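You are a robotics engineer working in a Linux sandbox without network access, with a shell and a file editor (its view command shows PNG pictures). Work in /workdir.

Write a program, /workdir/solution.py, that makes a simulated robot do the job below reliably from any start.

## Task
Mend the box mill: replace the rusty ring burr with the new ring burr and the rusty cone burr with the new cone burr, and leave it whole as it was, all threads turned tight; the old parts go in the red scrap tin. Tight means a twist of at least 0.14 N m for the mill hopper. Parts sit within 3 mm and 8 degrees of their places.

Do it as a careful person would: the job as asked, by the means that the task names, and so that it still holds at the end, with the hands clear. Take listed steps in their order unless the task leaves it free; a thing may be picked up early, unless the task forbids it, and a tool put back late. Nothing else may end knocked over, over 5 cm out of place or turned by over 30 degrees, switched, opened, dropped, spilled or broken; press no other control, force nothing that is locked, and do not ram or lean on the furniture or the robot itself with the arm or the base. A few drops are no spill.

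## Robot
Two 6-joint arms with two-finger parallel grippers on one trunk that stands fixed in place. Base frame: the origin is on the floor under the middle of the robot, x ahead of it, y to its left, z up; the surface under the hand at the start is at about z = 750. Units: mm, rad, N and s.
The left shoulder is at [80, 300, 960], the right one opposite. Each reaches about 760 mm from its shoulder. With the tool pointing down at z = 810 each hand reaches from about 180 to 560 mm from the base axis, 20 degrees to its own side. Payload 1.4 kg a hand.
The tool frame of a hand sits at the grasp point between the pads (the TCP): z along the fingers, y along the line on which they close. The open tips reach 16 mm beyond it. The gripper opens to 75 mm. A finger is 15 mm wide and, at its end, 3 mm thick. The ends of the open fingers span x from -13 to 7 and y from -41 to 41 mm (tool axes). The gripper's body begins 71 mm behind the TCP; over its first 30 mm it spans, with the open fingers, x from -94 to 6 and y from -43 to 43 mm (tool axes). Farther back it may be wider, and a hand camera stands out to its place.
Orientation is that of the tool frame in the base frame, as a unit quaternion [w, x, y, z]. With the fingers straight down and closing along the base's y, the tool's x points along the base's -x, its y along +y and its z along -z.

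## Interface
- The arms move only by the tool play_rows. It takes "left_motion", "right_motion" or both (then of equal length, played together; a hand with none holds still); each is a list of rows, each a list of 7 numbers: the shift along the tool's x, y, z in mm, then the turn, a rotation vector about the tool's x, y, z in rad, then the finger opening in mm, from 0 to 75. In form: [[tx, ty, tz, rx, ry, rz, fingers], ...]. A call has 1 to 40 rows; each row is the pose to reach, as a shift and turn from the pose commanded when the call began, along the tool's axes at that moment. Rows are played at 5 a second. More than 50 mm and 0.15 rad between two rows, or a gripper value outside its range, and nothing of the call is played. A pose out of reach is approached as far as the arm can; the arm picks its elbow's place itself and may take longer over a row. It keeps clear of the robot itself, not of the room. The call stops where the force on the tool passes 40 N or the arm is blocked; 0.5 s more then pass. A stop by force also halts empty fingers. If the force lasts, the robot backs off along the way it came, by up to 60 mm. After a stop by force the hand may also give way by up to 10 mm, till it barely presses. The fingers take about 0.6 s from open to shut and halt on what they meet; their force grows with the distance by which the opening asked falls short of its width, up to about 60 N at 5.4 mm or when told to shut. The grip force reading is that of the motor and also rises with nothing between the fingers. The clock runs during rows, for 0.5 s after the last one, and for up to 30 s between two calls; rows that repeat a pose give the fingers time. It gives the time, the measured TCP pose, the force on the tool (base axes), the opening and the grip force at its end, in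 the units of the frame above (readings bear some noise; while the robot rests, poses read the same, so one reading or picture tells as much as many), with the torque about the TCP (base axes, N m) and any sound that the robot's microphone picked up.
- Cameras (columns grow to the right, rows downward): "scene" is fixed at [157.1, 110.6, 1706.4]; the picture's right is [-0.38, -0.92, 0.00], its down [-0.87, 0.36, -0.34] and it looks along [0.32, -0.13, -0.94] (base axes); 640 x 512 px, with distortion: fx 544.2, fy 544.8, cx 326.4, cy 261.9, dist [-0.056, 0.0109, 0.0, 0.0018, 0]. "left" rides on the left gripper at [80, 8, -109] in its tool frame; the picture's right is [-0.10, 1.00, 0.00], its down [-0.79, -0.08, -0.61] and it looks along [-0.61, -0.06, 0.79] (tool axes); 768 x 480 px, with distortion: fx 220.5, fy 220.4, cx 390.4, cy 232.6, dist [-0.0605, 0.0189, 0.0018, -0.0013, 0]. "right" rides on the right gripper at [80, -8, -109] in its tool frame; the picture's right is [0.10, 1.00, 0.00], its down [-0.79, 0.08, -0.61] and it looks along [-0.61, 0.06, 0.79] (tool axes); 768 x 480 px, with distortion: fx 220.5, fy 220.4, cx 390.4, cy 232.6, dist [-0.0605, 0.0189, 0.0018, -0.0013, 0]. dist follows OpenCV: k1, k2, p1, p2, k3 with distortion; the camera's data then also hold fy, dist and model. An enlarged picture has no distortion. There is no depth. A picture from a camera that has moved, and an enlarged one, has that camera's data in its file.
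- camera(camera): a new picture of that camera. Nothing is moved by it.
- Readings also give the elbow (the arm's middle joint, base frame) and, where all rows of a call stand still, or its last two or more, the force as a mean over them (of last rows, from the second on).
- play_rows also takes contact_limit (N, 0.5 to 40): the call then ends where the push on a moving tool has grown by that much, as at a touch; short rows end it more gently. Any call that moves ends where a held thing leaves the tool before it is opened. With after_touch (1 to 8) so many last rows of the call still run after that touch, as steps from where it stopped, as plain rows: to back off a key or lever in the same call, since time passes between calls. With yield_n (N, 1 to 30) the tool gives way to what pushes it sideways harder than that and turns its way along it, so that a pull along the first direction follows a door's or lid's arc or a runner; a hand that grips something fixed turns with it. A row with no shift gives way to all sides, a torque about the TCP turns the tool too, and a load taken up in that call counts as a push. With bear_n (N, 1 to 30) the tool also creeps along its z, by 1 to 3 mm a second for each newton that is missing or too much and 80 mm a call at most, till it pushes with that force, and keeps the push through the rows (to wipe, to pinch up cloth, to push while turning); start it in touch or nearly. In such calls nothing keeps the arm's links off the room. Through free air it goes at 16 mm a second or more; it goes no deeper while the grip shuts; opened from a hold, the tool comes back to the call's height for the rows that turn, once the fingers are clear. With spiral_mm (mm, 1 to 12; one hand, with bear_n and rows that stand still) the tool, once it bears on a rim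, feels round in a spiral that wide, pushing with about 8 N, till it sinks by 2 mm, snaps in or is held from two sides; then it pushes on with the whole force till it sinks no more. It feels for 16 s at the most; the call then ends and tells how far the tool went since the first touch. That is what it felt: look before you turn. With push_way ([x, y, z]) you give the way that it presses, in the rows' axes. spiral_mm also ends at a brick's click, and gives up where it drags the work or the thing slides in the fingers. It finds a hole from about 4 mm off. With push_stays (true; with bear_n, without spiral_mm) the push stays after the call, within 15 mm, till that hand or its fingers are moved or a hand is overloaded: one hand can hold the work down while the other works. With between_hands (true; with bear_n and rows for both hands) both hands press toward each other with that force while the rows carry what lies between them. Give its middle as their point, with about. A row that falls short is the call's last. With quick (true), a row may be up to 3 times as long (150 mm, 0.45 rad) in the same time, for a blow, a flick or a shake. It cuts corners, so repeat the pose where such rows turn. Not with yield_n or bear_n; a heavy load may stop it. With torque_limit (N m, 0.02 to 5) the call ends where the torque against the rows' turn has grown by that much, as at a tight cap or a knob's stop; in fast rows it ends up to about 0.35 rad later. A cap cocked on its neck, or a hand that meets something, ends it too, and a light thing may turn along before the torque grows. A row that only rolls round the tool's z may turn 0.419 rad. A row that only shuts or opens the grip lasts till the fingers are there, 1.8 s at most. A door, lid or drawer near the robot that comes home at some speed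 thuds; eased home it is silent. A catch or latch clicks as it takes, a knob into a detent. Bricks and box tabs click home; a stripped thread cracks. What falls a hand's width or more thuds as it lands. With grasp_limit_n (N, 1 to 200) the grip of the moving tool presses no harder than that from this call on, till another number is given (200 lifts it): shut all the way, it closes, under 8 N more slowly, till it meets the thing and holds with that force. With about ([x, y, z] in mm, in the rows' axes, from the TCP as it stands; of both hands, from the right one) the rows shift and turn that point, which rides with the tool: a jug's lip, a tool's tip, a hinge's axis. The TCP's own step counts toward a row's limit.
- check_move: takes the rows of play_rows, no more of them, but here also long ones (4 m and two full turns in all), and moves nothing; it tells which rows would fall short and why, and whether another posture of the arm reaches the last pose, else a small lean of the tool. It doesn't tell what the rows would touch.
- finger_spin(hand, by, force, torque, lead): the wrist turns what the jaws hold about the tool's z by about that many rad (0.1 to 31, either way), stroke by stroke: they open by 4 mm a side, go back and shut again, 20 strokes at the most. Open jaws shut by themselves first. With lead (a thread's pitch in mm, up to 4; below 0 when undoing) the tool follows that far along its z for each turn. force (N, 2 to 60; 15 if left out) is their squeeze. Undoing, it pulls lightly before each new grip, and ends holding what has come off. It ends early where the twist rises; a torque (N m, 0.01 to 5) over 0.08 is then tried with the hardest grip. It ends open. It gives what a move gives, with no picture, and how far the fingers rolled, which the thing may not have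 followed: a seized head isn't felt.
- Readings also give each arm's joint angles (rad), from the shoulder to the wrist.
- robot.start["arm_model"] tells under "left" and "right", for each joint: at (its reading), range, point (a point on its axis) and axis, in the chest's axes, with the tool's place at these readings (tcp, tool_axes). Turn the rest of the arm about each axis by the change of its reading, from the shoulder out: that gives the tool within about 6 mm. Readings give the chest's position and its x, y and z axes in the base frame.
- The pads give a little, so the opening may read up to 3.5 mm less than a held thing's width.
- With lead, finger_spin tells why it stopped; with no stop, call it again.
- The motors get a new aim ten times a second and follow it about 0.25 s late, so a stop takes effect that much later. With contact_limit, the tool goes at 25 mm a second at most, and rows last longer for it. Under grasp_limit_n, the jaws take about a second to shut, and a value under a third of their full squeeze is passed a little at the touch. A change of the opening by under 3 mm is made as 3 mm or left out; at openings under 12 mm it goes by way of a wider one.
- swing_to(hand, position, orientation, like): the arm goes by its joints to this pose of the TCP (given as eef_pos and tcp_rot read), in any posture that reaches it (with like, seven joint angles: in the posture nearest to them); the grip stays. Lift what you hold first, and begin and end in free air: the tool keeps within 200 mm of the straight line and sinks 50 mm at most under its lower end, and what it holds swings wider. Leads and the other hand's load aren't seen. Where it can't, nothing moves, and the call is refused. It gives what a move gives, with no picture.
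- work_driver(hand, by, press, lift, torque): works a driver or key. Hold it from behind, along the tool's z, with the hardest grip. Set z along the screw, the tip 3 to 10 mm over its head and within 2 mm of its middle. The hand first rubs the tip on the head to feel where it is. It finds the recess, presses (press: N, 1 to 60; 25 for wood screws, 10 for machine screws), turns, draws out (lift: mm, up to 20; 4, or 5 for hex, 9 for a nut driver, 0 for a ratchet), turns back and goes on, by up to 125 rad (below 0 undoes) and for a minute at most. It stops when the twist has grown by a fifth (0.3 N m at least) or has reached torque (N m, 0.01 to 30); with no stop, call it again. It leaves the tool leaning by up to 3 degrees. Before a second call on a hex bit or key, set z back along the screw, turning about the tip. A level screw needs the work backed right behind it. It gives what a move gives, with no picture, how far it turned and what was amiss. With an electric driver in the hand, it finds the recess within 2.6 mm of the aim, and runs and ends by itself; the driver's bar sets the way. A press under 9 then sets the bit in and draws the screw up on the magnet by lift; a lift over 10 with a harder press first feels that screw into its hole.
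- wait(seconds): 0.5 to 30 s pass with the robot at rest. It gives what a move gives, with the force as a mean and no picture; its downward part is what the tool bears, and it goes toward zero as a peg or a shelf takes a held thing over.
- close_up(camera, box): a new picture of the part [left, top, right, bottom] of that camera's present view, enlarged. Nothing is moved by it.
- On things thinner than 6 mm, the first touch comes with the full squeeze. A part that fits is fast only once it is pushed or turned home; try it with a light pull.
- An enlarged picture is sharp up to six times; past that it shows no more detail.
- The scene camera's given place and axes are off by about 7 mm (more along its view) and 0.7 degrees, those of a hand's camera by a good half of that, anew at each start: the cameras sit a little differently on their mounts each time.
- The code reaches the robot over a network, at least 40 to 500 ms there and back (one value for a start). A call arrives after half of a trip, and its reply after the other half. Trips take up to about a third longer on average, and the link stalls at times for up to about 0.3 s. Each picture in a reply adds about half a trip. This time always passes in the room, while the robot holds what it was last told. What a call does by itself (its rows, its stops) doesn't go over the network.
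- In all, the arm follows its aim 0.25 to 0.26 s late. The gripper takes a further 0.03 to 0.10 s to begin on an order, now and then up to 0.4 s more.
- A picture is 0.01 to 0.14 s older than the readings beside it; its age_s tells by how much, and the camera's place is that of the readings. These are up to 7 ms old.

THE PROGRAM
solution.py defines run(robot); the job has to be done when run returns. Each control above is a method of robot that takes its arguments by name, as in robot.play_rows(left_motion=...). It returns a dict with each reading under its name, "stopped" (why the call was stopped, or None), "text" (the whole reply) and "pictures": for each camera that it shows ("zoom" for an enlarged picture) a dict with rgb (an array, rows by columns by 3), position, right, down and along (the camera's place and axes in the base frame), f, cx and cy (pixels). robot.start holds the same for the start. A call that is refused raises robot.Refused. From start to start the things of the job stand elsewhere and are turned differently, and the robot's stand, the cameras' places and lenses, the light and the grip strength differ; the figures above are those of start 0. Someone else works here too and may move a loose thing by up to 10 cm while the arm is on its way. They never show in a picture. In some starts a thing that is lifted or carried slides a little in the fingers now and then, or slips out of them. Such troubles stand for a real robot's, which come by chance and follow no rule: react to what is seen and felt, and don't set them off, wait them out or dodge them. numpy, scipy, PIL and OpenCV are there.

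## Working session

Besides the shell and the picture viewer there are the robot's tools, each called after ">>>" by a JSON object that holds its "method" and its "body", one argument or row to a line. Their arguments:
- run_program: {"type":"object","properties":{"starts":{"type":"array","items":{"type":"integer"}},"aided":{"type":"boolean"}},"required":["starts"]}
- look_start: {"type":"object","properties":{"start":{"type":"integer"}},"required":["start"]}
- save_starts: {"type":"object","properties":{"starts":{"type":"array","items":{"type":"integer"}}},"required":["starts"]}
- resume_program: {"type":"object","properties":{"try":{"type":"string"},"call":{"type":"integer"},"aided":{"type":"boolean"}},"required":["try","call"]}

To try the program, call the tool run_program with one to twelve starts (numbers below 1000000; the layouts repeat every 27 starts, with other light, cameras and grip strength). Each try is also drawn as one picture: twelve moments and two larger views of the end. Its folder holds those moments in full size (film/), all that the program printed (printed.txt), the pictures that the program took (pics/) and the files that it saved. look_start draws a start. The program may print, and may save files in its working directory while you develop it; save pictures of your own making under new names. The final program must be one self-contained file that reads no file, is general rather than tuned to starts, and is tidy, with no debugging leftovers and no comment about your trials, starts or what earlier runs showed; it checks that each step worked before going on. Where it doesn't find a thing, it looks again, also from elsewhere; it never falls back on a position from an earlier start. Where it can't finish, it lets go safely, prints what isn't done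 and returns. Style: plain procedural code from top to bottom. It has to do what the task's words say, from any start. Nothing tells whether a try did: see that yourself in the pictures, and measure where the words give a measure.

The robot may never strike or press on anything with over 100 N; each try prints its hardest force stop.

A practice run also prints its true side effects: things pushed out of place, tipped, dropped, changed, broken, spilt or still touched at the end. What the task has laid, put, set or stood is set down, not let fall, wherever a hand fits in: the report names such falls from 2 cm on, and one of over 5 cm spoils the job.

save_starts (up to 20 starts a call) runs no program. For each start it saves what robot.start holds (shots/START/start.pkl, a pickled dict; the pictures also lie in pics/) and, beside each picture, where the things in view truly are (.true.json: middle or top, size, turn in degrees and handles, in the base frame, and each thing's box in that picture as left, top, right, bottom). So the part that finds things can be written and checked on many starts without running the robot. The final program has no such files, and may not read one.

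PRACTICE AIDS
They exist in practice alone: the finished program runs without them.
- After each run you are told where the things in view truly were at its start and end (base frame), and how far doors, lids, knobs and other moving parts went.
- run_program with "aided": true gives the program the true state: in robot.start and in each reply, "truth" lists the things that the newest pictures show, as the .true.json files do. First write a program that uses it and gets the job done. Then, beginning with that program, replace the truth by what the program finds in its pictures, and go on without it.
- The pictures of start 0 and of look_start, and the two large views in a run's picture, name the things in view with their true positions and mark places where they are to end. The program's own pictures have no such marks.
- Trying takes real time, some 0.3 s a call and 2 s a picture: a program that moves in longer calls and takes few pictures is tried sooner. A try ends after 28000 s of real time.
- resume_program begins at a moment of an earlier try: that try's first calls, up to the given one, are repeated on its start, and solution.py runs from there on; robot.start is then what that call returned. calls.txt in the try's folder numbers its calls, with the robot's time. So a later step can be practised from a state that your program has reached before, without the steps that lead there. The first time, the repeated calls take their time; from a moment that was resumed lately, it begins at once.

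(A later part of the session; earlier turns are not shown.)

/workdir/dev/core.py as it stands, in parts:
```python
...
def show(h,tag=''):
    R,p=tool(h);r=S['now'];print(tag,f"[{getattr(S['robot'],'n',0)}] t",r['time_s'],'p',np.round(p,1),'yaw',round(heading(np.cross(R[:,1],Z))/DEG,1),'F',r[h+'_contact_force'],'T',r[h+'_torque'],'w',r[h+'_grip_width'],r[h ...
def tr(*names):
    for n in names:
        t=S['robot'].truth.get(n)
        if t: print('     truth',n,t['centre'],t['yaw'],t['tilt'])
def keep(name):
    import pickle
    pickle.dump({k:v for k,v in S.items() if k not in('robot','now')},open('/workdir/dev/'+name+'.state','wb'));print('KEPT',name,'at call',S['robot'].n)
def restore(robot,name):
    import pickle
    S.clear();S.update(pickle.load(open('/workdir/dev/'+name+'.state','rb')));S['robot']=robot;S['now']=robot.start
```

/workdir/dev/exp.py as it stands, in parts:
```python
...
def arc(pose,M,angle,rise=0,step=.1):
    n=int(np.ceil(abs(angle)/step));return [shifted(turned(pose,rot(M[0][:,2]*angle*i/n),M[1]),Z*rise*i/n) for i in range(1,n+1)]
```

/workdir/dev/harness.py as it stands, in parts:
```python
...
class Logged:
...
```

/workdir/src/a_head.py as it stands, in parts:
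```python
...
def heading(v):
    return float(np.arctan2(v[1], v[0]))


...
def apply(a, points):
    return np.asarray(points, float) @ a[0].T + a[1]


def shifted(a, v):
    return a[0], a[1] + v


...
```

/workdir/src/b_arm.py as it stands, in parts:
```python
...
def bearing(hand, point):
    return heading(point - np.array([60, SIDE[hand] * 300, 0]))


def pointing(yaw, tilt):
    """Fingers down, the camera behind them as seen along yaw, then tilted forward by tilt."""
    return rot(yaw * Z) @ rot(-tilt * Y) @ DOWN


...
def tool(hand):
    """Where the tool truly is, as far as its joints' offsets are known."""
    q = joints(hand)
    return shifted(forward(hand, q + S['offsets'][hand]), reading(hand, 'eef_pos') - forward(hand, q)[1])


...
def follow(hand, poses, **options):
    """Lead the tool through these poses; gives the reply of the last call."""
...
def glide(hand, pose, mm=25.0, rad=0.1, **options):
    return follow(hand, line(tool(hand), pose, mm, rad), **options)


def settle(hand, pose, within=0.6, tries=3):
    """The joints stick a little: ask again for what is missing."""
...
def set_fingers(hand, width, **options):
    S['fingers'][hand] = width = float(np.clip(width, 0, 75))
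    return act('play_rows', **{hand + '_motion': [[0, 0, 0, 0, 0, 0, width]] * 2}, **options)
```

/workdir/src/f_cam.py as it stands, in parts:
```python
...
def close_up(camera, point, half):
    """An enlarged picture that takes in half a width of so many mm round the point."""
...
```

View /workdir/v.png

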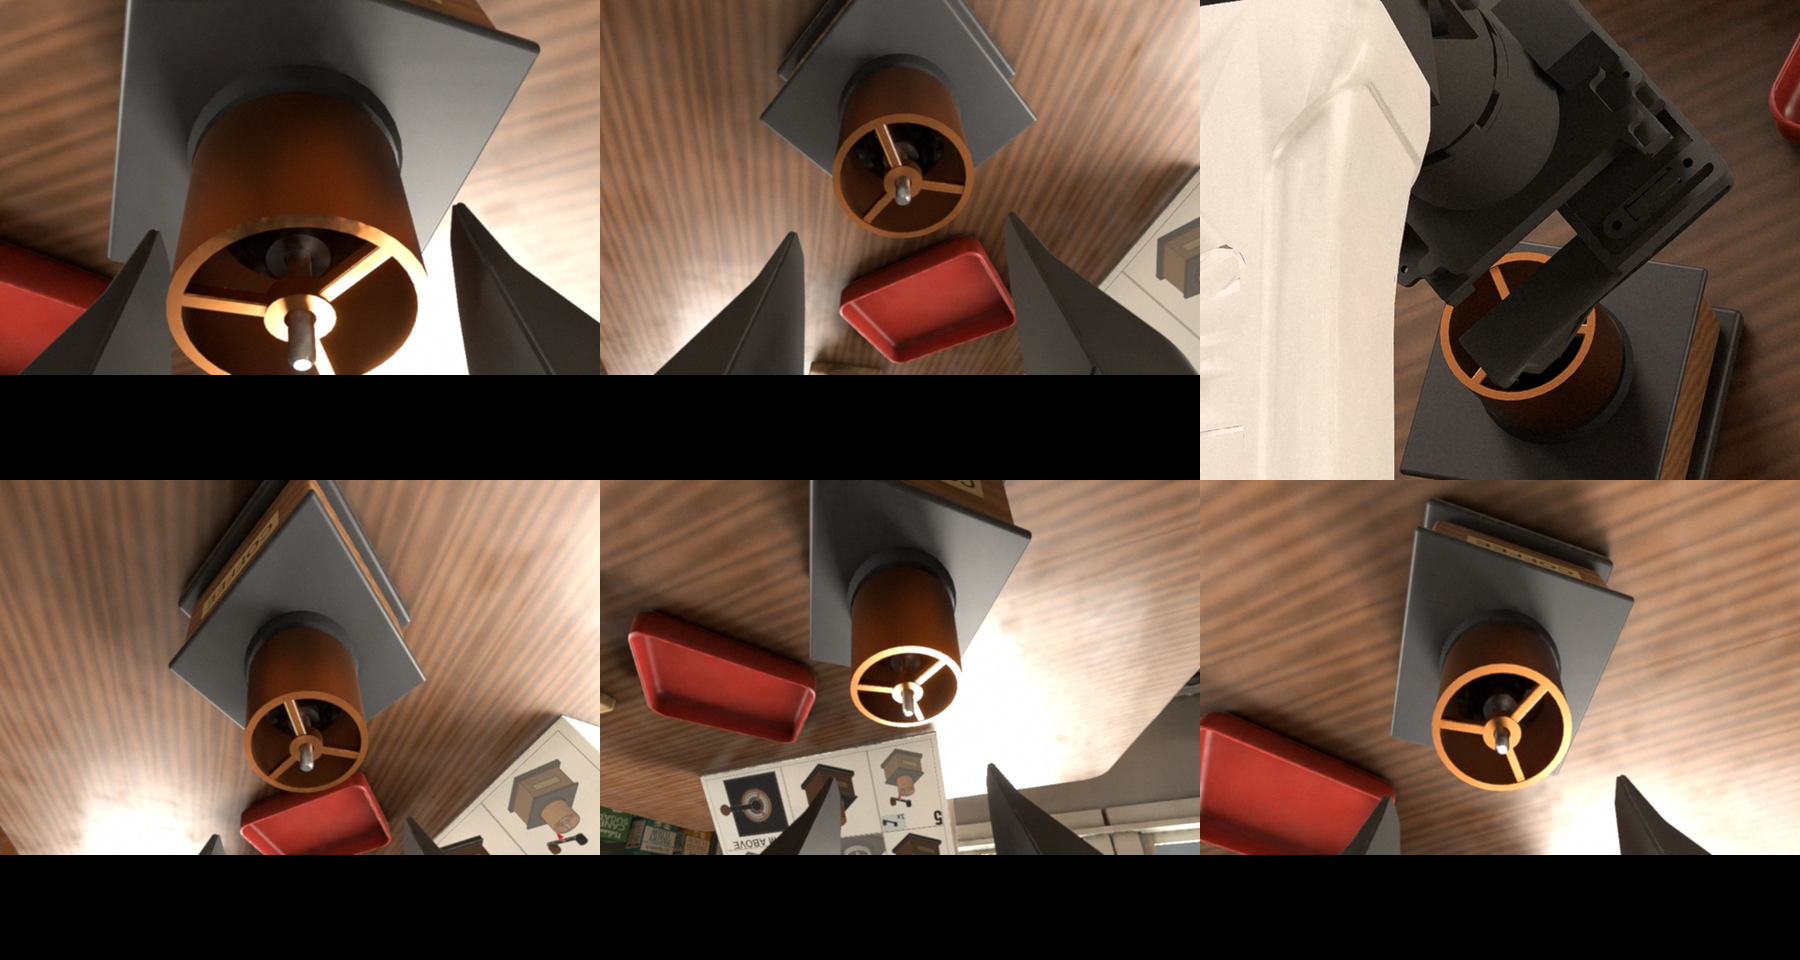

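```bash
cd /workdir; ls; wc -l src/* dev/*; cat src/a_head.py src/b_arm.py
```

```text
dev
m0.png
m1.png
m2.png
m3.png
m4.png
m5.png
pics
runs
sheet.png
shots
solution.py
src
start0
t1.py
v.png
v2.png
       92 src/a_head.py
      122 src/b_arm.py
       60 src/c_edges.py
      140 src/d_fit.py
       52 src/e_shapes.py
       76 src/f_cam.py
        0 dev/__pycache__
       27 dev/bundle.py
      243 dev/cal1.pkl
       80 dev/cal1.py
       36 dev/cal2.py
       29 dev/cal3.py
       60 dev/cal4.py
       65 dev/cal5.pkl
       23 dev/cal5.py
  1234396 dev/cal5full.pkl
       40 dev/cal6.py
       12 dev/cal7.py
       29 dev/cal8.py
       22 dev/core.py
    26962 dev/e1.state
    26962 dev/e2.state
    26962 dev/e3.state
        9 dev/exp.py
       21 dev/harness.py
       48 dev/kin.py
       25 dev/kin0.py
       62 dev/lib0.py
       18 dev/mont.py
       16 dev/runs.py
       19 dev/t2.py
       53 dev/vis0.py
  1316761 total
"""Mend the box mill: take it apart, change both burrs and build it up again.

Units are mm, rad and N.  A pose is a pair (rotation matrix, position).
"""
import cv2
import numpy as np
from scipy.spatial import ConvexHull
from scipy.spatial.transform import Rotation

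X, Y, Z = np.eye(3)
DEG = np.pi / 180
SIDE = {'left': 1, 'right': -1}
S = {}  # the robot, its newest readings and all that has been measured


class Trouble(Exception):
    """A step did not work out."""


# ---------------------------------------------------------------- geometry

def unit(v):
    return v / (np.linalg.norm(v, axis=-1, keepdims=True) + 1e-12)


def norm(v):
    return float(np.linalg.norm(v))


def rot(v):
    return cv2.Rodrigues(np.asarray(v, float))[0]


def rotvec(R):
    return Rotation.from_matrix(R).as_rotvec()


def wrap(angle, period=2 * np.pi):
    return (angle + period / 2) % period - period / 2


def heading(v):
    return float(np.arctan2(v[1], v[0]))


def level(angle):
    return np.array([np.cos(angle), np.sin(angle), 0.0])


def between(a, b):
    """The shortest rotation that takes direction a to direction b."""
    axis = np.cross(a, b)
    if norm(axis) < 1e-9:
        axis = np.cross(a, [0.6, 0.8, 0.01]) * 1e-9
    return rot(axis / norm(axis) * np.arctan2(norm(axis), a @ b))


def chain(a, b):
    return a[0] @ b[0], a[0] @ b[1] + a[1]


def inverse(a):
    return a[0].T, -a[0].T @ a[1]


def apply(a, points):
    return np.asarray(points, float) @ a[0].T + a[1]


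def shifted(a, v):
    return a[0], a[1] + v


def turned(a, R, pivot):
    return R @ a[0], pivot + R @ (a[1] - pivot)


def gap(a, b):
    """Shift and rotation vector that lead from pose a to pose b."""
    return np.r_[b[1] - a[1], rotvec(b[0] @ a[0].T)]


def nudged(a, step):
    return rot(step[3:]) @ a[0], a[1] + step[:3]


def line(a, b, mm=30.0, rad=0.12):
    step = gap(a, b)
    n = int(max(1, np.ceil(norm(step[:3]) / mm), np.ceil(norm(step[3:]) / rad)))
    return [nudged(a, step * i / n) for i in range(1, n + 1)]


# ---------------------------------------------------------------- the arms

DOWN = np.diag([-1.0, 1.0, -1.0])
WRIST = np.array([44.0, 0.0, 166.3])
LIMITS = np.array([[-2.58, 2.58], [-1.53, 2.05], [0.30, 3.05], [-1.535, 1.535], [0.04, 3.10], [-2.058, 2.058]])


def forward(hand, q):
    s = SIDE[hand]
    R = rot(-s * q[0] * Z)
    p = np.array([60.0, s * 300, 960]) + 20 * R[:, 0]
    for angle, link in ((q[1], (0, 0, 264)), (q[2] - np.pi / 2, (245, 0, 60)), (q[3] - np.pi / 2, (0, 0, -74))):
        R = R @ rot(angle * Y)
        p = p + R @ link
    R = R @ rot(s * (q[4] - np.pi / 2) * X) @ rot(s * q[5] * Z) @ DOWN
    return R, p + R @ WRIST


def joints_for(hand, pose):
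    """The joint readings at which the tool truly has this pose, or None."""
    s = SIDE[hand]
    w = pose[1] - pose[0] @ WRIST - [60, s * 300, 960]
    M = rot(-heading(w) * Z) @ pose[0] @ DOWN
    pitch, lean, roll = np.arctan2(M[0, 2], M[2, 2]), -np.arcsin(M[1, 2].clip(-1, 1)), np.arctan2(M[1, 0], M[1, 1])
    out, up = np.hypot(w[0], w[1]) - 20 + 74 * np.sin(pitch), w[2] + 74 * np.cos(pitch)
    fore = np.hypot(245, 60)
    c = (out ** 2 + up ** 2 - 264 ** 2 - fore ** 2) / (2 * 264 * fore)
    if abs(c) > 1:
        return None
    shoulder = np.arctan2(out, up) - np.arctan2(fore * np.sqrt(1 - c * c), 264 + fore * c)
    elbow = np.arccos(c) + np.arctan2(60, 245)
    q = np.array([-s * heading(w), shoulder, elbow, pitch - shoulder - elbow + np.pi, s * lean + np.pi / 2, s * roll])
    return q - S['offsets'][hand]


def slack(hand, pose):
    """How far the tightest joint is from its end in this pose; below zero it is out of reach."""
    q = joints_for(hand, pose)
    return -1.0 if q is None else float(min((q - LIMITS[:, 0]).min(), (LIMITS[:, 1] - q).min()))


def bearing(hand, point):
    return heading(point - np.array([60, SIDE[hand] * 300, 0]))


def pointing(yaw, tilt):
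    """Fingers down, the camera behind them as seen along yaw, then tilted forward by tilt."""
    return rot(yaw * Z) @ rot(-tilt * Y) @ DOWN


def reading(hand, name):
    return np.array(S['now'][hand + '_' + name], float)


def joints(hand):
    return np.delete(reading(hand, 'joint angles'), 2)


def opening(hand):
    return float(reading(hand, 'grip_width'))


def read_pose(hand):
    return forward(hand, joints(hand))[0], reading(hand, 'eef_pos')


def tool(hand):
    """Where the tool truly is, as far as its joints' offsets are known."""
    q = joints(hand)
    return shifted(forward(hand, q + S['offsets'][hand]), reading(hand, 'eef_pos') - forward(hand, q)[1])


def act(control, **arguments):
    try:
        reply = getattr(S['robot'], control)(**arguments)
    except S['robot'].Refused as refusal:
        raise Trouble('the robot refused a move (%s)' % refusal)
    if 'left_eef_pos' in reply:
        S['now'] = reply
    return reply


def rows_for(hand, poses, fingers):
    here = inverse(forward(hand, joints_for(hand, tool(hand))))
    rows = []
    for pose in poses:
        q = joints_for(hand, pose)
        if q is None:
            raise Trouble('a pose is out of reach')
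        R, p = chain(here, forward(hand, q))
        rows.append([*map(float, p), *map(float, rotvec(R)), float(fingers)])
    return rows


def follow(hand, poses, **options):
    """Lead the tool through these poses; gives the reply of the last call."""
    for i in range(0, len(poses), 40):
        rows = rows_for(hand, poses[i:i + 40], S['fingers'][hand])
        reply = act('play_rows', **{hand + '_motion': rows}, **options)
        if reply['stopped']:
            break
    return reply


def glide(hand, pose, mm=25.0, rad=0.1, **options):
    return follow(hand, line(tool(hand), pose, mm, rad), **options)


def settle(hand, pose, within=0.6, tries=3):
    """The joints stick a little: ask again for what is missing."""
    for _ in range(tries):
        miss = gap(tool(hand), pose)
        if norm(miss[:3]) < within and norm(miss[3:]) < within * 0.6 * DEG:
            break
        glide(hand, pose)


def set_fingers(hand, width, **options):
    S['fingers'][hand] = width = float(np.clip(width, 0, 75))
    return act('play_rows', **{hand + '_motion': [[0, 0, 0, 0, 0, 0, width]] * 2}, **options)

wc: dev/__pycache__: Is a directory
```

```bash
cd /workdir; cat src/c_edges.py src/d_fit.py src/e_shapes.py src/f_cam.py
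```

```text
# ---------------------------------------------------------------- edge models

def segment(a, b, n):
    """Points along a straight edge, each with its tangent."""
    a, b = np.array(a, float), np.array(b, float)
    return np.c_[a + np.outer((np.arange(n) + 0.5) / n, b - a), np.tile(unit(b - a), (n, 1))]


def rounded(a, b, n, eye, radius, outward):
    """The outline of a rounded edge whose core runs from a to b."""
    edge = segment(a, b, n)
    across = unit(np.cross(edge[:, 3:], edge[:, :3] - eye))
    edge[:, :3] += radius * across * np.sign(across @ outward)[:, None]
    return edge


def circle(r, z, n, x=0.0):
    a = 2 * np.pi * (np.arange(n) + 0.5) / n
    return np.c_[x + r * np.cos(a), r * np.sin(a), np.full(n, z), -np.sin(a), np.cos(a), np.zeros(n)]


def flanks(r0, z0, r1, z1, n, eye, x=0.0):
    """The two outlines of an upright cylinder or cone."""
    foot = x * X
    ratio = (r0 + (r1 - r0) * (eye[2] - z0) / (z1 - z0)) / (norm((eye - foot)[:2]) + 1e-9)
    if abs(ratio) > 0.97:
        return np.zeros((0, 6))
    ways = [level(heading(eye - foot) + s * np.arccos(ratio)) for s in (1, -1)]
    return np.vstack([segment(foot + r0 * u + z0 * Z, foot + r1 * u + z1 * Z, n) for u in ways])


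def solid(points):
    planes = ConvexHull(np.array(points, float)).equations
    return np.unique(planes.round(4), axis=0)


def block(xs, ys, zs):
    return solid([[x, y, z] for x in xs for y in ys for z in zs])


def drum(r0, z0, r1, z1, x=0.0):
    return solid(np.vstack([circle(r0, z0, 20, x), circle(r1, z1, 20, x)])[:, :3])


def hidden(points, eye, solids):
    """Which points the given convex solids hide from the eye."""
    out = np.zeros(len(points), bool)
    for planes in solids:
        start = points @ planes[:, :3].T + planes[:, 3]
        rate = (eye - points) @ planes[:, :3].T + 1e-9
        t = -start / rate
        out |= np.where(rate < 0, t, 0).max(1) < np.where(rate > 0, t, 1).min(1).clip(max=1)
    return out


def in_sight(edges, eye, solids):
    edges = np.vstack(edges)
    return edges[~hidden(edges[:, :3], eye, solids)]


# ---------------------------------------------------------------- fitting models to pictures

def contrast(rgb):
    """Brightness and warmth, evened out for the light; colour counts most, since glints have none."""
    img = cv2.GaussianBlur(rgb.astype(np.float32), (0, 0), 0.8)
    light = cv2.GaussianBlur(img.mean(2), (0, 0), 6)[..., None]
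    return np.dstack([0.6 * img.mean(2), 1.5 * (img[..., 0] - img[..., 2])]) * (110 / (light + 30))


def as_picture(data):
    """A picture with its camera's pose (columns right, down, along) and a smoothed copy."""
    axes = np.array([data['right'], data['down'], data['along']], float).T
    pic = {key: data[key] for key in ('rgb', 'f', 'cx', 'cy')}
    pic.update(pose=(Rotation.from_matrix(axes).as_matrix(), np.array(data['position'], float)),
               fy=data.get('fy', data['f']), dist=data.get('dist'), blockers=[],
               img=contrast(data['rgb']))
    return pic


def project(pic, points):
    c = apply(inverse(pic['pose']), np.atleast_2d(points))
    x, y = (c[:, :2] / c[:, 2:].clip(min=1)).T
    if pic['dist'] is not None:
        k1, k2, p1, p2, k3 = pic['dist']
        r2 = (x * x + y * y).clip(max=6)
        g = 1 + k1 * r2 + k2 * r2 ** 2 + k3 * r2 ** 3
        x, y = x * g + 2 * p1 * x * y + p2 * (r2 + 2 * x * x), y * g + p1 * (r2 + 2 * y * y) + 2 * p2 * x * y
    return np.c_[pic['cx'] + pic['f'] * x, pic['cy'] + pic['fy'] * y]


def px_per_mm(pic, point):
    return pic['f'] / max(30.0, (point - pic['pose'][1]) @ pic['pose'][0][:, 2])


def seen(pic, points, border=4):
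    """Which points lie within the picture and aren't hidden by the hand or what it holds."""
    uv = project(pic, points)
    ok = ((uv > border) & (uv < np.array(pic['rgb'].shape[1::-1]) - 1 - border)).all(1)
    for frame, solids in pic['blockers']:
        ok &= ~hidden(apply(inverse(frame), points), apply(inverse(frame), pic['pose'][1]), solids)
    return ok


def outline(pic, shape, pose):
    """The model's visible edge points, their pixels and the normals there."""
    edges = shape(apply(inverse(pose), pic['pose'][1]))
    edges = edges[seen(pic, apply(pose, edges[:, :3]))]
    points = apply(pose, edges[:, :3])
    uv = project(pic, points)
    along = unit(project(pic, points + 0.1 * edges[:, 3:] @ pose[0].T) - uv)
    return points, uv, np.c_[-along[:, 1], along[:, 0]]


def sample(img, uv):
    uv = uv.astype(np.float32)
    return cv2.remap(img, uv[..., 0], uv[..., 1], cv2.INTER_LINEAR, borderMode=cv2.BORDER_REPLICATE)


def nearest_edges(pic, uv, normals, width, window):
    """For each point, the way along its normal to the likeliest edge, and how clear that edge is."""
    reach = int(max(2.5 * width, window)) + 3
    steps = np.arange(-reach, reach + 1.0)
    rays = uv[:, None] + normals[:, None] * steps[:, None]
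    along = np.c_[-normals[:, 1], normals[:, 0]][:, None]
    profile = sum(sample(pic['img'], rays + k * along) for k in (-4, -2, 0, 2, 4)) / 5
    slope = np.linalg.norm(profile[:, 2:] - profile[:, :-2], axis=2) / 2
    left, mid, right = slope[:, :-2], slope[:, 1:-1], slope[:, 2:]
    peaks = ((mid > left) & (mid >= right)) * mid
    k = (peaks * np.exp(-0.5 * (steps[2:-2] / width) ** 2)).argmax(1)
    i = np.arange(len(k))
    a, b, c = left[i, k], mid[i, k], right[i, k]
    way = steps[2:-2][k] + (0.5 * (a - c) / np.minimum(a - 2 * b + c, -1e-6)).clip(-0.5, 0.5)
    return way, np.sqrt(peaks[i, k] / (mid.max(1) + 1e-3)) * b ** 2 / (b ** 2 + 9)


def stiffness(shift, turn, axes=np.eye(3)):
    """Inverse covariance of a pose with these spreads (mm, degrees) along the given axes."""
    out = np.zeros((6, 6))
    out[:3, :3] = axes @ np.diag(np.ones(3) / np.square(shift)) @ axes.T
    out[3:, 3:] = axes @ np.diag(np.ones(3) / np.square(np.array(turn) * DEG)) @ axes.T
    return out


def fit(pics, shape, pose, prior, widths=(2.0, 1.4, 1.0, 0.6, 0.4, 0.3, 0.3), anchor=None):
    """Draw the model onto the pictures' edges.  Gives the pose, its inverse covariance
    and the share of the model's visible edges that the pictures bear out."""
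    anchor = pose if anchor is None else anchor
    for width in widths:
        rows, ways, weights, spreads = [], [], [], []
        for pic in pics:
            points, uv, normals = outline(pic, shape, pose)
            if len(points) < 5:
                continue
            scale = px_per_mm(pic, points.mean(0))
            spread = max(1.3, width * scale)
            way, weight = nearest_edges(pic, uv, normals, spread, 2.5 * scale)
            push = np.array([((project(pic, points + 0.01 * e) - uv) * normals).sum(1) for e in (X, Y, Z)]).T * 100
            rows.append(np.c_[push, np.cross(points - pose[1], push)])
            ways.append(way)
            weights.append(weight)
            spreads.append(np.full(len(way), 0.4 * spread))
        if not rows:
            return pose, np.zeros((6, 6)), 0.0
        rows, ways, weights, spreads = map(np.concatenate, (rows, ways, weights, spreads))
        step, pull = np.zeros(6), prior @ gap(pose, anchor)
        for _ in range(5):
            miss = (ways - rows @ step) / spreads
            trust = weights / (1 + miss ** 2) / (2.5 * spreads) ** 2
            info = (rows.T * trust) @ rows
            step = np.linalg.solve(info + prior, (rows.T * trust) @ ways + pull)
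        pose = nudged(pose, step)
    return pose, info, float((weights / (1 + (miss / 2) ** 4)).sum() / max(len(miss), 30))


def seek(pic, shape, poses, reach, grain=1.0):
    """Slide each pose across the picture by up to reach; gives (score, pose), the best first."""
    middle = np.mean([pose[1] for pose in poses], axis=0)
    scale = min(1.0, 1 / (grain * px_per_mm(pic, middle)))
    small = cv2.resize(pic['img'], None, fx=scale, fy=scale, interpolation=cv2.INTER_AREA)
    gx, gy = cv2.Sobel(small, -1, 1, 0) / 8, cv2.Sobel(small, -1, 0, 1) / 8
    full = np.sqrt((gx ** 2 + gy ** 2).sum(2))
    r = int(reach * px_per_mm(pic, middle) * scale) + 1
    maps = []
    for k in range(12):
        part = np.linalg.norm(gx * np.cos(k * 15 * DEG) + gy * np.sin(k * 15 * DEG), axis=2)
        score = (part / (full + 1e-3)) ** 6 * full / (full + 6)
        maps.append(np.pad(cv2.GaussianBlur(score.astype(np.float32), (0, 0), 0.7), r + 1))
    found = []
    for pose in poses:
        points, uv, normals = outline(pic, shape, pose)
        total = np.zeros((2 * r + 1, 2 * r + 1), np.float32)
        kinds = np.rint(np.arctan2(normals[:, 1], normals[:, 0]) / (15 * DEG)).astype(int) % 12
        for (u, v), k in zip(np.rint((uv + 0.5) * scale + 0.5).astype(int), kinds):
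            total += maps[k][v:v + 2 * r + 1, u:u + 2 * r + 1]
        v, u = np.unravel_index(total.argmax(), total.shape)
        size = scale * px_per_mm(pic, points.mean(0) if len(points) else middle)
        found.append((total.max() / max(len(uv), 30), shifted(pose, pic['pose'][0] @ [u - r, v - r, 0] / size)))
    return sorted(found, key=lambda item: -item[0])


# ---------------------------------------------------------------- the things' shapes

def finger_edges(opening):
    def shape(eye):
        edges = []
        for s in (1, -1):
            for (x0, y0, z0), (x1, y1, z1), n in (((3.5, 0, 15.9), (-6.4, 0, 15.9), 12),
                                                  ((-8.7, 0, 14), (-37.4, 0, -28), 24),
                                                  ((6.6, 2.25, 14), (6.45, 5.9, -6), 20),
                                                  ((6.4, 7.1, -12), (6.8, 18.4, -40), 20)):
                edges.append(segment([x0, s * (opening / 2 + y0), z0], [x1, s * (opening / 2 + y1), z1], n))
        return np.vstack(edges)
    return shape


def hand_solids(opening):
    """The fingers and the gripper's body in the tool frame, a little oversize."""
    slices = ((17, -8.5, 3), (-9, -26, 7.8), (-71, -68, 33))
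    solids = [block((-95, 8), (-75, 75), (-160, -68))]
    for s in (1, -1):
        for pair in (slices[:2], slices[1:]):
            solids.append(solid([[x, s * (opening / 2 + y), z]
                                 for z, back, out in pair for x in (back, 7.8) for y in (-0.6, out)]))
    return solids


BOX_SOLIDS = [block((-49.3, 49.3), (-49.3, 49.3), (76.5, 78.2)), block((-46, 46), (-46, 46), (8, 74))]
HOPPER_SOLID = drum(28.4, 0.3, 28.4, 49.7)
CRANK_SOLIDS = [drum(9.5, 0.3, 9.5, 19.5), block((0, 74), (-6, 6), (0.3, 3.5)), drum(11.5, 4, 11.5, 30, 68)]


def raised(planes, z):
    return np.c_[planes[:, :3], planes[:, 3] - planes[:, 2] * z]


def box_edges(eye):
    edges = []
    for k in range(4):
        u = level(k * np.pi / 2)
        v = np.cross(Z, u)
        for half, low, high in ((49.55, 76.55, 78.15), (52.5, 4.45, 11.55)):
            near = eye @ u > half
            core = half * u + (low if near else high) * Z
            edges.append(rounded(core - 47 * v, core + 47 * v, 24, eye, 1.5, u - Z if near else u + Z))
    return edges


def whole_mill(eye):
    edges = box_edges(eye) + [circle(29, 135, 60), circle(25.75, 135, 60), flanks(29, 88, 29, 132, 12, eye)]
    return in_sight(edges, eye, BOX_SOLIDS + [raised(HOPPER_SOLID, 85)] + [raised(s, 141) for s in CRANK_SOLIDS])


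# ---------------------------------------------------------------- taking pictures

IDENTITY = (np.eye(3), np.zeros(3))


def mounted(camera, pic):
    """Give a hand camera's picture the measured mount, and mask the hand in it."""
    if camera in SIDE:
        here = tool(camera)
        pic['pose'] = chain(here, S['mount'][camera])
        pic['blockers'] = [(here, hand_solids(opening(camera)))]
    return pic


def picture(camera):
    return mounted(camera, as_picture(act('camera', camera=camera)['pictures'][camera]))


def close_up(camera, point, half):
    """An enlarged picture that takes in half a width of so many mm round the point."""
    view = mounted(camera, dict(S['views'][camera]))
    rows, columns = view['rgb'].shape[:2]
    slant = unit(point - view['pose'][1]) @ view['pose'][0][:, 2]
    reach = np.clip(half * px_per_mm(view, point) / max(slant, 0.5), rows / 12, rows / 2) * np.array([columns / rows, 1])
    middle = np.clip(project(view, point)[0], reach, [columns, rows] - reach)
    box = [int(round(v)) for v in (*(middle - reach), *(middle + reach))]
    return mounted(camera, as_picture(act('close_up', camera=camera, box=box)['pictures']['zoom']))


def measure_mount(hand):
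    """Find the camera's true place on the hand from its view of the open fingers."""
    pic = close_up(hand, tool(hand)[1], 40)
    pic['pose'], pic['blockers'] = S['mount'][hand], []
    shape = finger_edges(opening(hand))
    guesses = seek(pic, shape, [shifted(IDENTITY, d * pic['pose'][0][:, 2]) for d in range(-16, 17, 2)], 14, 0.5)
    fits = [fit([pic], shape, guess, stiffness(4, 0.3), (1, 0.7, 0.5, 0.3, 0.3, 0.2), IDENTITY) for _, guess in guesses[:3]]
    pose, _, score = max(fits, key=lambda result: result[2])
    dbg('mount', hand, score, gap(IDENTITY, pose)[:3])
    if score > 0.7:
        S['mount'][hand] = chain(inverse(pose), S['mount'][hand])
    return score > 0.7


def lever_arms(hand, q):
    return np.array([gap(forward(hand, q), forward(hand, q + 1e-5 * e)) for e in np.eye(6)]).T / 1e-5


def solve_offsets(hand, sightings, mill):
    """The joints' offsets and the mill's pose that best explain several sightings of the mill.
    A sighting holds the joint readings and the tool's pose in the mill's frame."""
    offsets, start = np.zeros(6), mill
    prior = 1 / np.square([0.8 * DEG, 1.5 * DEG, 1.5 * DEG, 3 * DEG, 2 * DEG, 3 * DEG, 30, 30, 1.5, 10 * DEG])
    for _ in range(4):
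        normal = np.diag(prior)
        pull = -prior * np.r_[offsets, gap(start, mill)[[0, 1, 2, 5]]]
        for q, in_mill in sightings:
            seen_at = chain(mill, in_mill)
            ease = np.zeros((6, 4))
            ease[:3, :3], ease[:, 3] = np.eye(3), np.r_[np.cross(Z, seen_at[1] - mill[1]), Z]
            weight = stiffness(1 + norm(in_mill[1]) ** 2 / 1e5, 0.25)
            rows = np.c_[lever_arms(hand, q + offsets), -ease]
            normal += rows.T @ weight @ rows
            pull += rows.T @ weight @ gap(forward(hand, q + offsets), seen_at)
        step = np.linalg.solve(normal, pull)
        offsets, mill = offsets + step[:6], nudged(mill, np.r_[step[6:9], 0, 0, step[9]])
    return offsets, mill


def begin(robot):
    S.clear()
    S.update(robot=robot, now=robot.start, offsets={hand: np.zeros(6) for hand in SIDE},
             views={name: as_picture(data) for name, data in robot.start['pictures'].items()})
    S['fingers'] = {hand: 75.0 for hand in SIDE}
    S['mount'] = {hand: chain(inverse(read_pose(hand)), S['views'][hand]['pose']) for hand in SIDE}
```

```bash
cd /workdir; cat dev/core.py dev/harness.py dev/exp.py dev/runs.py dev/mont.py dev/bundle.py; echo ------; cat solution.py; ls runs
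```

```text
import glob as _g,os as _o
for _f in sorted(_g.glob('/workdir/src/*.py')):
    if not _o.path.basename(_f).startswith('z'): exec(compile(open(_f).read(),_f,'exec'))
np.set_printoptions(precision=2,suppress=True,linewidth=200)
def draw(pic,shape,pose,img=None,col=(0,255,0)):
    im=np.ascontiguousarray(pic['rgb']).copy() if img is None else img
    for u,v in outline(pic,shape,pose)[1]: cv2.circle(im,(int(u*16),int(v*16)),14,col,-1,cv2.LINE_AA,4)
    return im
def dbg(*a):
    print(*[np.round(x,2) if isinstance(x,(float,np.floating,np.ndarray)) else x for x in a])
def show(h,tag=''):
    R,p=tool(h);r=S['now'];print(tag,f"[{getattr(S['robot'],'n',0)}] t",r['time_s'],'p',np.round(p,1),'yaw',round(heading(np.cross(R[:,1],Z))/DEG,1),'F',r[h+'_contact_force'],'T',r[h+'_torque'],'w',r[h+'_grip_width'],r[h+'_grasp_force'])
def tr(*names):
    for n in names:
        t=S['robot'].truth.get(n)
        if t: print('     truth',n,t['centre'],t['yaw'],t['tilt'])
def keep(name):
    import pickle
    pickle.dump({k:v for k,v in S.items() if k not in('robot','now')},open('/workdir/dev/'+name+'.state','wb'));print('KEPT',name,'at call',S['robot'].n)
def restore(robot,name):
    import pickle
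    S.clear();S.update(pickle.load(open('/workdir/dev/'+name+'.state','rb')));S['robot']=robot;S['now']=robot.start
import pickle,sys,time,numpy as np
np.set_printoptions(precision=2,suppress=True,linewidth=200)
class Logged:
    def __init__(s,robot,quiet=True):
        s.r=robot;s.start=robot.start;s.Refused=robot.Refused;s.n=0
        s.f=open('log.pkl','wb');pickle.dump(('start',{},robot.start),s.f);s.truth={}
        s.note(robot.start)
        if quiet: sys.stdout=open('out.txt','w',buffering=1)
    def note(s,r):
        for t in r.get('truth',[]):
            if 'centre' in t: s.truth[t['name']]=t
    def __getattr__(s,name):
        def f(**k):
            s.n+=1
            r=getattr(s.r,name)(**k);s.note(r)
            r2=dict(r);r2['pictures']={c:{a:b for a,b in p.items() if a!='rgb'} for c,p in r.get('pictures',{}).items()}
            pickle.dump((name,k,r2),s.f);s.f.flush()
            ex=[l for l in r['text'].split('\n') if not l.startswith(('left_','right_','chest','time_s','left joints','right joints','taken','truth')) and 'an f, cx' not in l]
            if ex and name!='check_move': print(f'   [{s.n}] {name}>',' | '.join(ex)[:400])
            return r
        return f
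from core import *
from harness import Logged
def see_mill(h,M,shape=whole_mill,reach=30):
    pic=close_up(h,M[1]+90*Z,90)
    c=seek(pic,shape,[turned(shifted(M,Z*dz),rot(Z*a*DEG),M[1]) for a in(-4,0,4) for dz in(-10,0,10)],reach,1.5)
    P,info,sc=max([fit([pic],shape,g,stiffness(30,5),(3,3,2,2,1.4,1,.6,.4,.3,.3)) for _,g in c[:3]],key=lambda r:r[2])
    dbg('mill',sc,gap(M,P)*[1,1,1,57,57,57]);return P
def arc(pose,M,angle,rise=0,step=.1):
    n=int(np.ceil(abs(angle)/step));return [shifted(turned(pose,rot(M[0][:,2]*angle*i/n),M[1]),Z*rise*i/n) for i in range(1,n+1)]
import pickle,glob,numpy as np
from PIL import Image
def folder(n,s=None): return sorted(glob.glob(f'/workdir/runs/{int(n):03d}_start'+('*' if s is None else str(s))))[0]
def load(n,s=None,rgb=True):
    d=folder(n,s);L=[]
    with open(d+'/log.pkl','rb') as f:
        while True:
            try: L.append(pickle.load(f))
            except EOFError: break
    fs=[f for f in sorted(glob.glob(d+'/pics/*.png')) if '/000_' not in f]
    fs.sort(key=lambda f:int(f.split('/')[-1].split('_')[0]))
    P=[p for nm,k,r in L[1:] for p in r['pictures'].values()]
    for p,f in zip(P[::-1],fs[::-1]):
        p['file']=f
        if rgb: p['rgb']=np.array(Image.open(f).convert('RGB'))
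    return L
import sys,glob,numpy as np
from PIL import Image
def mont(ims,out='/workdir/v.png',cols=3,w=640):
    L=[]
    for im in ims:
        if isinstance(im,str): im=Image.open(im).convert('RGB')
        else: im=Image.fromarray(np.ascontiguousarray(im))
        L.append(im.resize((w,int(round(im.height*w/im.width))),Image.LANCZOS))
    h=max(i.height for i in L);rows=(len(L)+cols-1)//cols
    M=Image.new('RGB',(w*min(cols,len(L)),h*rows))
    for i,im in enumerate(L): M.paste(im,(w*(i%cols),h*(i//cols)))
    M.save(out)
if __name__=='__main__':
    run=sorted(glob.glob(f'/workdir/runs/{int(sys.argv[1]):03d}_*'))[0]
    fs=[f for f in sorted(glob.glob(run+'/pics/*.png')) if '/000_' not in f]
    idx=eval(sys.argv[2]) if len(sys.argv)>2 else range(len(fs))
    print(len(fs))
    mont([fs[i] for i in idx],cols=int(sys.argv[3]) if len(sys.argv)>3 else 3,w=int(sys.argv[4]) if len(sys.argv)>4 else 640)
from core import *
def bundle(views,mk,G,names,reps=8,widths=None,prior=None,verbose=True):
    """views: list of [pics,pose]; mk(G)(eye)->(edges, visible mask, tags) with fixed point count per eye"""
    N=len(names)
    for rep in range(reps):
        H=np.eye(N)*1e-2;g=np.zeros(N);parts=[];res={}
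        wd=widths[rep] if widths else (1.0 if rep<3 else .4)
        for v in views:
            pics,pose=v[:2];A=[];B=[];b=[];W=[];TG=[]
            for pic in pics:
                eye=apply(inverse(pose),pic['pose'][1]);E,ok,tag=mk(G,eye);ok=ok&seen(pic,apply(pose,E[:,:3]));E=E[ok];P=apply(pose,E[:,:3]);uv=project(pic,P)
                if len(P)<5: continue
                t=unit(project(pic,P+.1*E[:,3:]@pose[0].T)-uv);n=np.c_[-t[:,1],t[:,0]];sc=px_per_mm(pic,P.mean(0));sp=max(1.3,wd*sc)
                d,w=nearest_edges(pic,uv,n,sp,2.5*sc)
                push=np.array([((project(pic,P+.01*e)-uv)*n).sum(1) for e in(X,Y,Z)]).T*100
                B.append(np.c_[push,np.cross(P-pose[1],push)]/sc)
                A.append(np.array([((project(pic,apply(pose,mk({**G,k:G[k]+1e-3},eye)[0][ok,:3]))-uv)*n).sum(1)/1e-3 for k in names]).reshape(N,len(P)).T/sc);b.append(d/sc);W.append(w/(1+(d/sp/.5)**2));TG.append(tag[ok])
            A,B,b,W,TG=map(np.concatenate,(A,B,b,W,TG))
            for t in set(TG): res.setdefault(str(t),[]).extend(abs(b[TG==t]))
            Hb=(B.T*W)@B+(np.diag([1e-3]*3+[1]*3) if prior is None else prior);Hab=(A.T*W)@B;gb=(B.T*W)@b;K=Hab@np.linalg.inv(Hb)
            H+=(A.T*W)@A-K@Hab.T;g+=(A.T*W)@b-K@gb;parts.append((Hb,Hab,gb))
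        x=np.linalg.solve(H,g)
        for k,xx in zip(names,x): G[k]+=xx
        for v,(Hb,Hab,gb) in zip(views,parts): v[1]=nudged(v[1],np.linalg.solve(Hb,gb-Hab.T@x))
    if verbose: print({k:round(float(G[k]),2) for k in names},'\n  res',{k:round(float(np.median(v)),2) for k,v in res.items()})
def pack(items,eye,solids):
    E=np.vstack([e for t,e in items]);return E,~hidden(E[:,:3],eye,solids),np.hstack([[t]*len(e) for t,e in items if len(e)])
------
import sys; sys.path.insert(0,'/workdir/dev')
from exp import *
def run(robot):
    robot=Logged(robot);restore(robot,'e2');h='left';M=S['M'];az=bearing(h,M[1])
    R=M[0]@pointing(az-heading(M[0][:,0]),8*DEG);g=(R,apply(M,[0,0,124]))
    free=False
    for k in range(6):
        follow(h,arc(g,M,-1.05));g0=arc(g,M,-1.05)[-1];settle(h,g0)
        set_fingers(h,0,grasp_limit_n=40);show(h,'shut')
        for j in range(2):
            follow(h,arc(tool(h),M,1.05));show(h,'turn');tr('mill hopper')
            z=tool(h)[1][2];p=tool(h)
            glide(h,shifted(p,8*Z),2,contact_limit=6);show(h,'pull');tr('mill hopper','box mill')
            if tool(h)[1][2]>z+5: free=True;break
            glide(h,p)
        if free: break
        set_fingers(h,75);follow(h,arc(tool(h),M,-1.05))
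    if j==1: follow(h,arc(tool(h),M,-1.05))
    for i in range(4): glide(h,shifted(tool(h),16*Z),8);show(h,'up');tr('mill hopper')
    close_up(h,tool(h)[1]-40*Z,70)
    glide(h,shifted(tool(h),20*Z));close_up(h,tool(h)[1]-10*Z,40)
    close_up('scene',tool(h)[1],80)
    spot=np.array([370,420,750.]);R2=rot(Z*(bearing(h,spot)-az))@R
    glide(h,(R2,spot+200*Z));glide(h,(R2,spot+50*Z));show(h,'over')
    glide(h,(R2,spot+20*Z),5,contact_limit=6);show(h,'down');tr('mill hopper')
    set_fingers(h,75);glide(h,shifted(tool(h),170*Z));tr('mill hopper');close_up(h,spot+25*Z,45)
    for a,t in((-1,.4),(1,.2),(0,.6),(0,.1)):
        glide(h,(pointing(az+a,t),M[1]+200*Z));close_up(h,M[1]+80*Z,85);close_up(h,M[1]+110*Z,35)
    keep('e3')
003_start16
004_start0
005_start0
006_start13
006_start8
007_start0
008_start0
009_start0
```

```bash
cd /workdir; cat > solution.py <<'EOF'
import sys; sys.path.insert(0,'/workdir/dev')
from exp import *
def run(robot):
    robot=Logged(robot);restore(robot,'e2');h='left';M=S['M'];az=bearing(h,M[1])
    R=M[0]@pointing(az-heading(M[0][:,0]),8*DEG);g=(R,apply(M,[0,0,124]))
    glide(h,g);settle(h,g)
    set_fingers(h,0,grasp_limit_n=40);show(h,'shut')
    follow(h,arc(tool(h),M,.5));show(h,'turn');tr('mill hopper')
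    for i in range(5): glide(h,shifted(tool(h),10*Z),5);show(h,'up');tr('mill hopper','box mill')
    close_up(h,tool(h)[1]-40*Z,70)
    glide(h,shifted(tool(h),20*Z));close_up(h,tool(h)[1]-10*Z,40)
    close_up('scene',tool(h)[1],80)
    spot=np.array([370,420,750.]);R2=rot(Z*(bearing(h,spot)-az))@R
    glide(h,(R2,spot+200*Z));glide(h,(R2,spot+50*Z));show(h,'over')
    glide(h,(R2,spot+20*Z),5,contact_limit=6);show(h,'down');tr('mill hopper')
    set_fingers(h,75);glide(h,shifted(tool(h),170*Z));tr('mill hopper');close_up(h,spot+25*Z,45)
    for a,t in((-1,.4),(1,.2),(0,.6),(0,.1)):
        glide(h,(pointing(az+a,t),M[1]+200*Z));close_up(h,M[1]+80*Z,85);close_up(h,M[1]+110*Z,35)
    keep('e3')
EOF
```

```text
(no output)
```

>>> {"method": "resume_program", "body": {
  "try": "008_start0",
  "call": 105,
  "aided": true
}}

```text
start 0: the program ran to its end; ended at 193 s after 31 calls; force stops 0; side effects: none; picture: runs/010_start0/film.png
truly, at the start (base frame, mm): box mill middle [465.0, 223.0, 826.0], turned -122.0 degrees; new ring burr middle [485.0, -137.0, 776.0], turned 26.0 degrees; new cone burr middle [478.0, -212.0, 783.0], turned -171.0 degrees; mill hopper middle [465.0, 223.0, 860.0], turned -122.0 degrees; mill crank middle [447.0, 194.0, 906.0], turned -122.0 degrees; rusty ring burr middle [465.0, 223.0, 845.0], turned -122.0 degrees; rusty cone burr middle [465.0, 223.0, 852.0], turned -122.0 degrees; red scrap tin top [550.0, 15.0, 754.0], turned 44.0 degrees; spares board middle [488.0, -200.0, 758.0], turned -90.0 degrees; red scrap tin middle [550.0, 15.0, 764.0], turned 44.0 degrees; shallow washing basket middle [410.0, 690.0, 772.0], turned 0.0 degrees; blue gym shorts middle [420.0, 698.0, 785.0], its own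 corners (two of the hem, then the upper outer ends) [[451.0, 741.0, 755.0], [353.0, 721.0, 755.0], [354.0, 759.0, 774.0], [430.0, 808.0, 756.0]], the middle of its top edge [334.0, 696.0, 807.0], 21% lying open
truly, at the end (base frame, mm): box mill middle [465.0, 223.0, 826.0], turned -122.0 degrees; new ring burr middle [485.0, -137.0, 776.0], turned 26.0 degrees; new cone burr middle [478.0, -212.0, 783.0], turned -171.0 degrees; mill hopper middle [366.0, 420.0, 775.0], turned -86.0 degrees; mill crank middle [286.0, 296.0, 765.0], turned -104.0 degrees; rusty ring burr middle [465.0, 223.0, 845.0], turned -122.0 degrees; rusty cone burr middle [465.0, 223.0, 852.0], turned -122.0 degrees; red scrap tin top [550.0, 15.0, 754.0], turned 44.0 degrees; spares board middle [488.0, -200.0, 758.0], turned -90.0 degrees; red scrap tin middle [550.0, 15.0, 764.0], turned 44.0 degrees; box mill leaflet middle [810.0, 0.0, 883.0], turned -90.0 degrees
```

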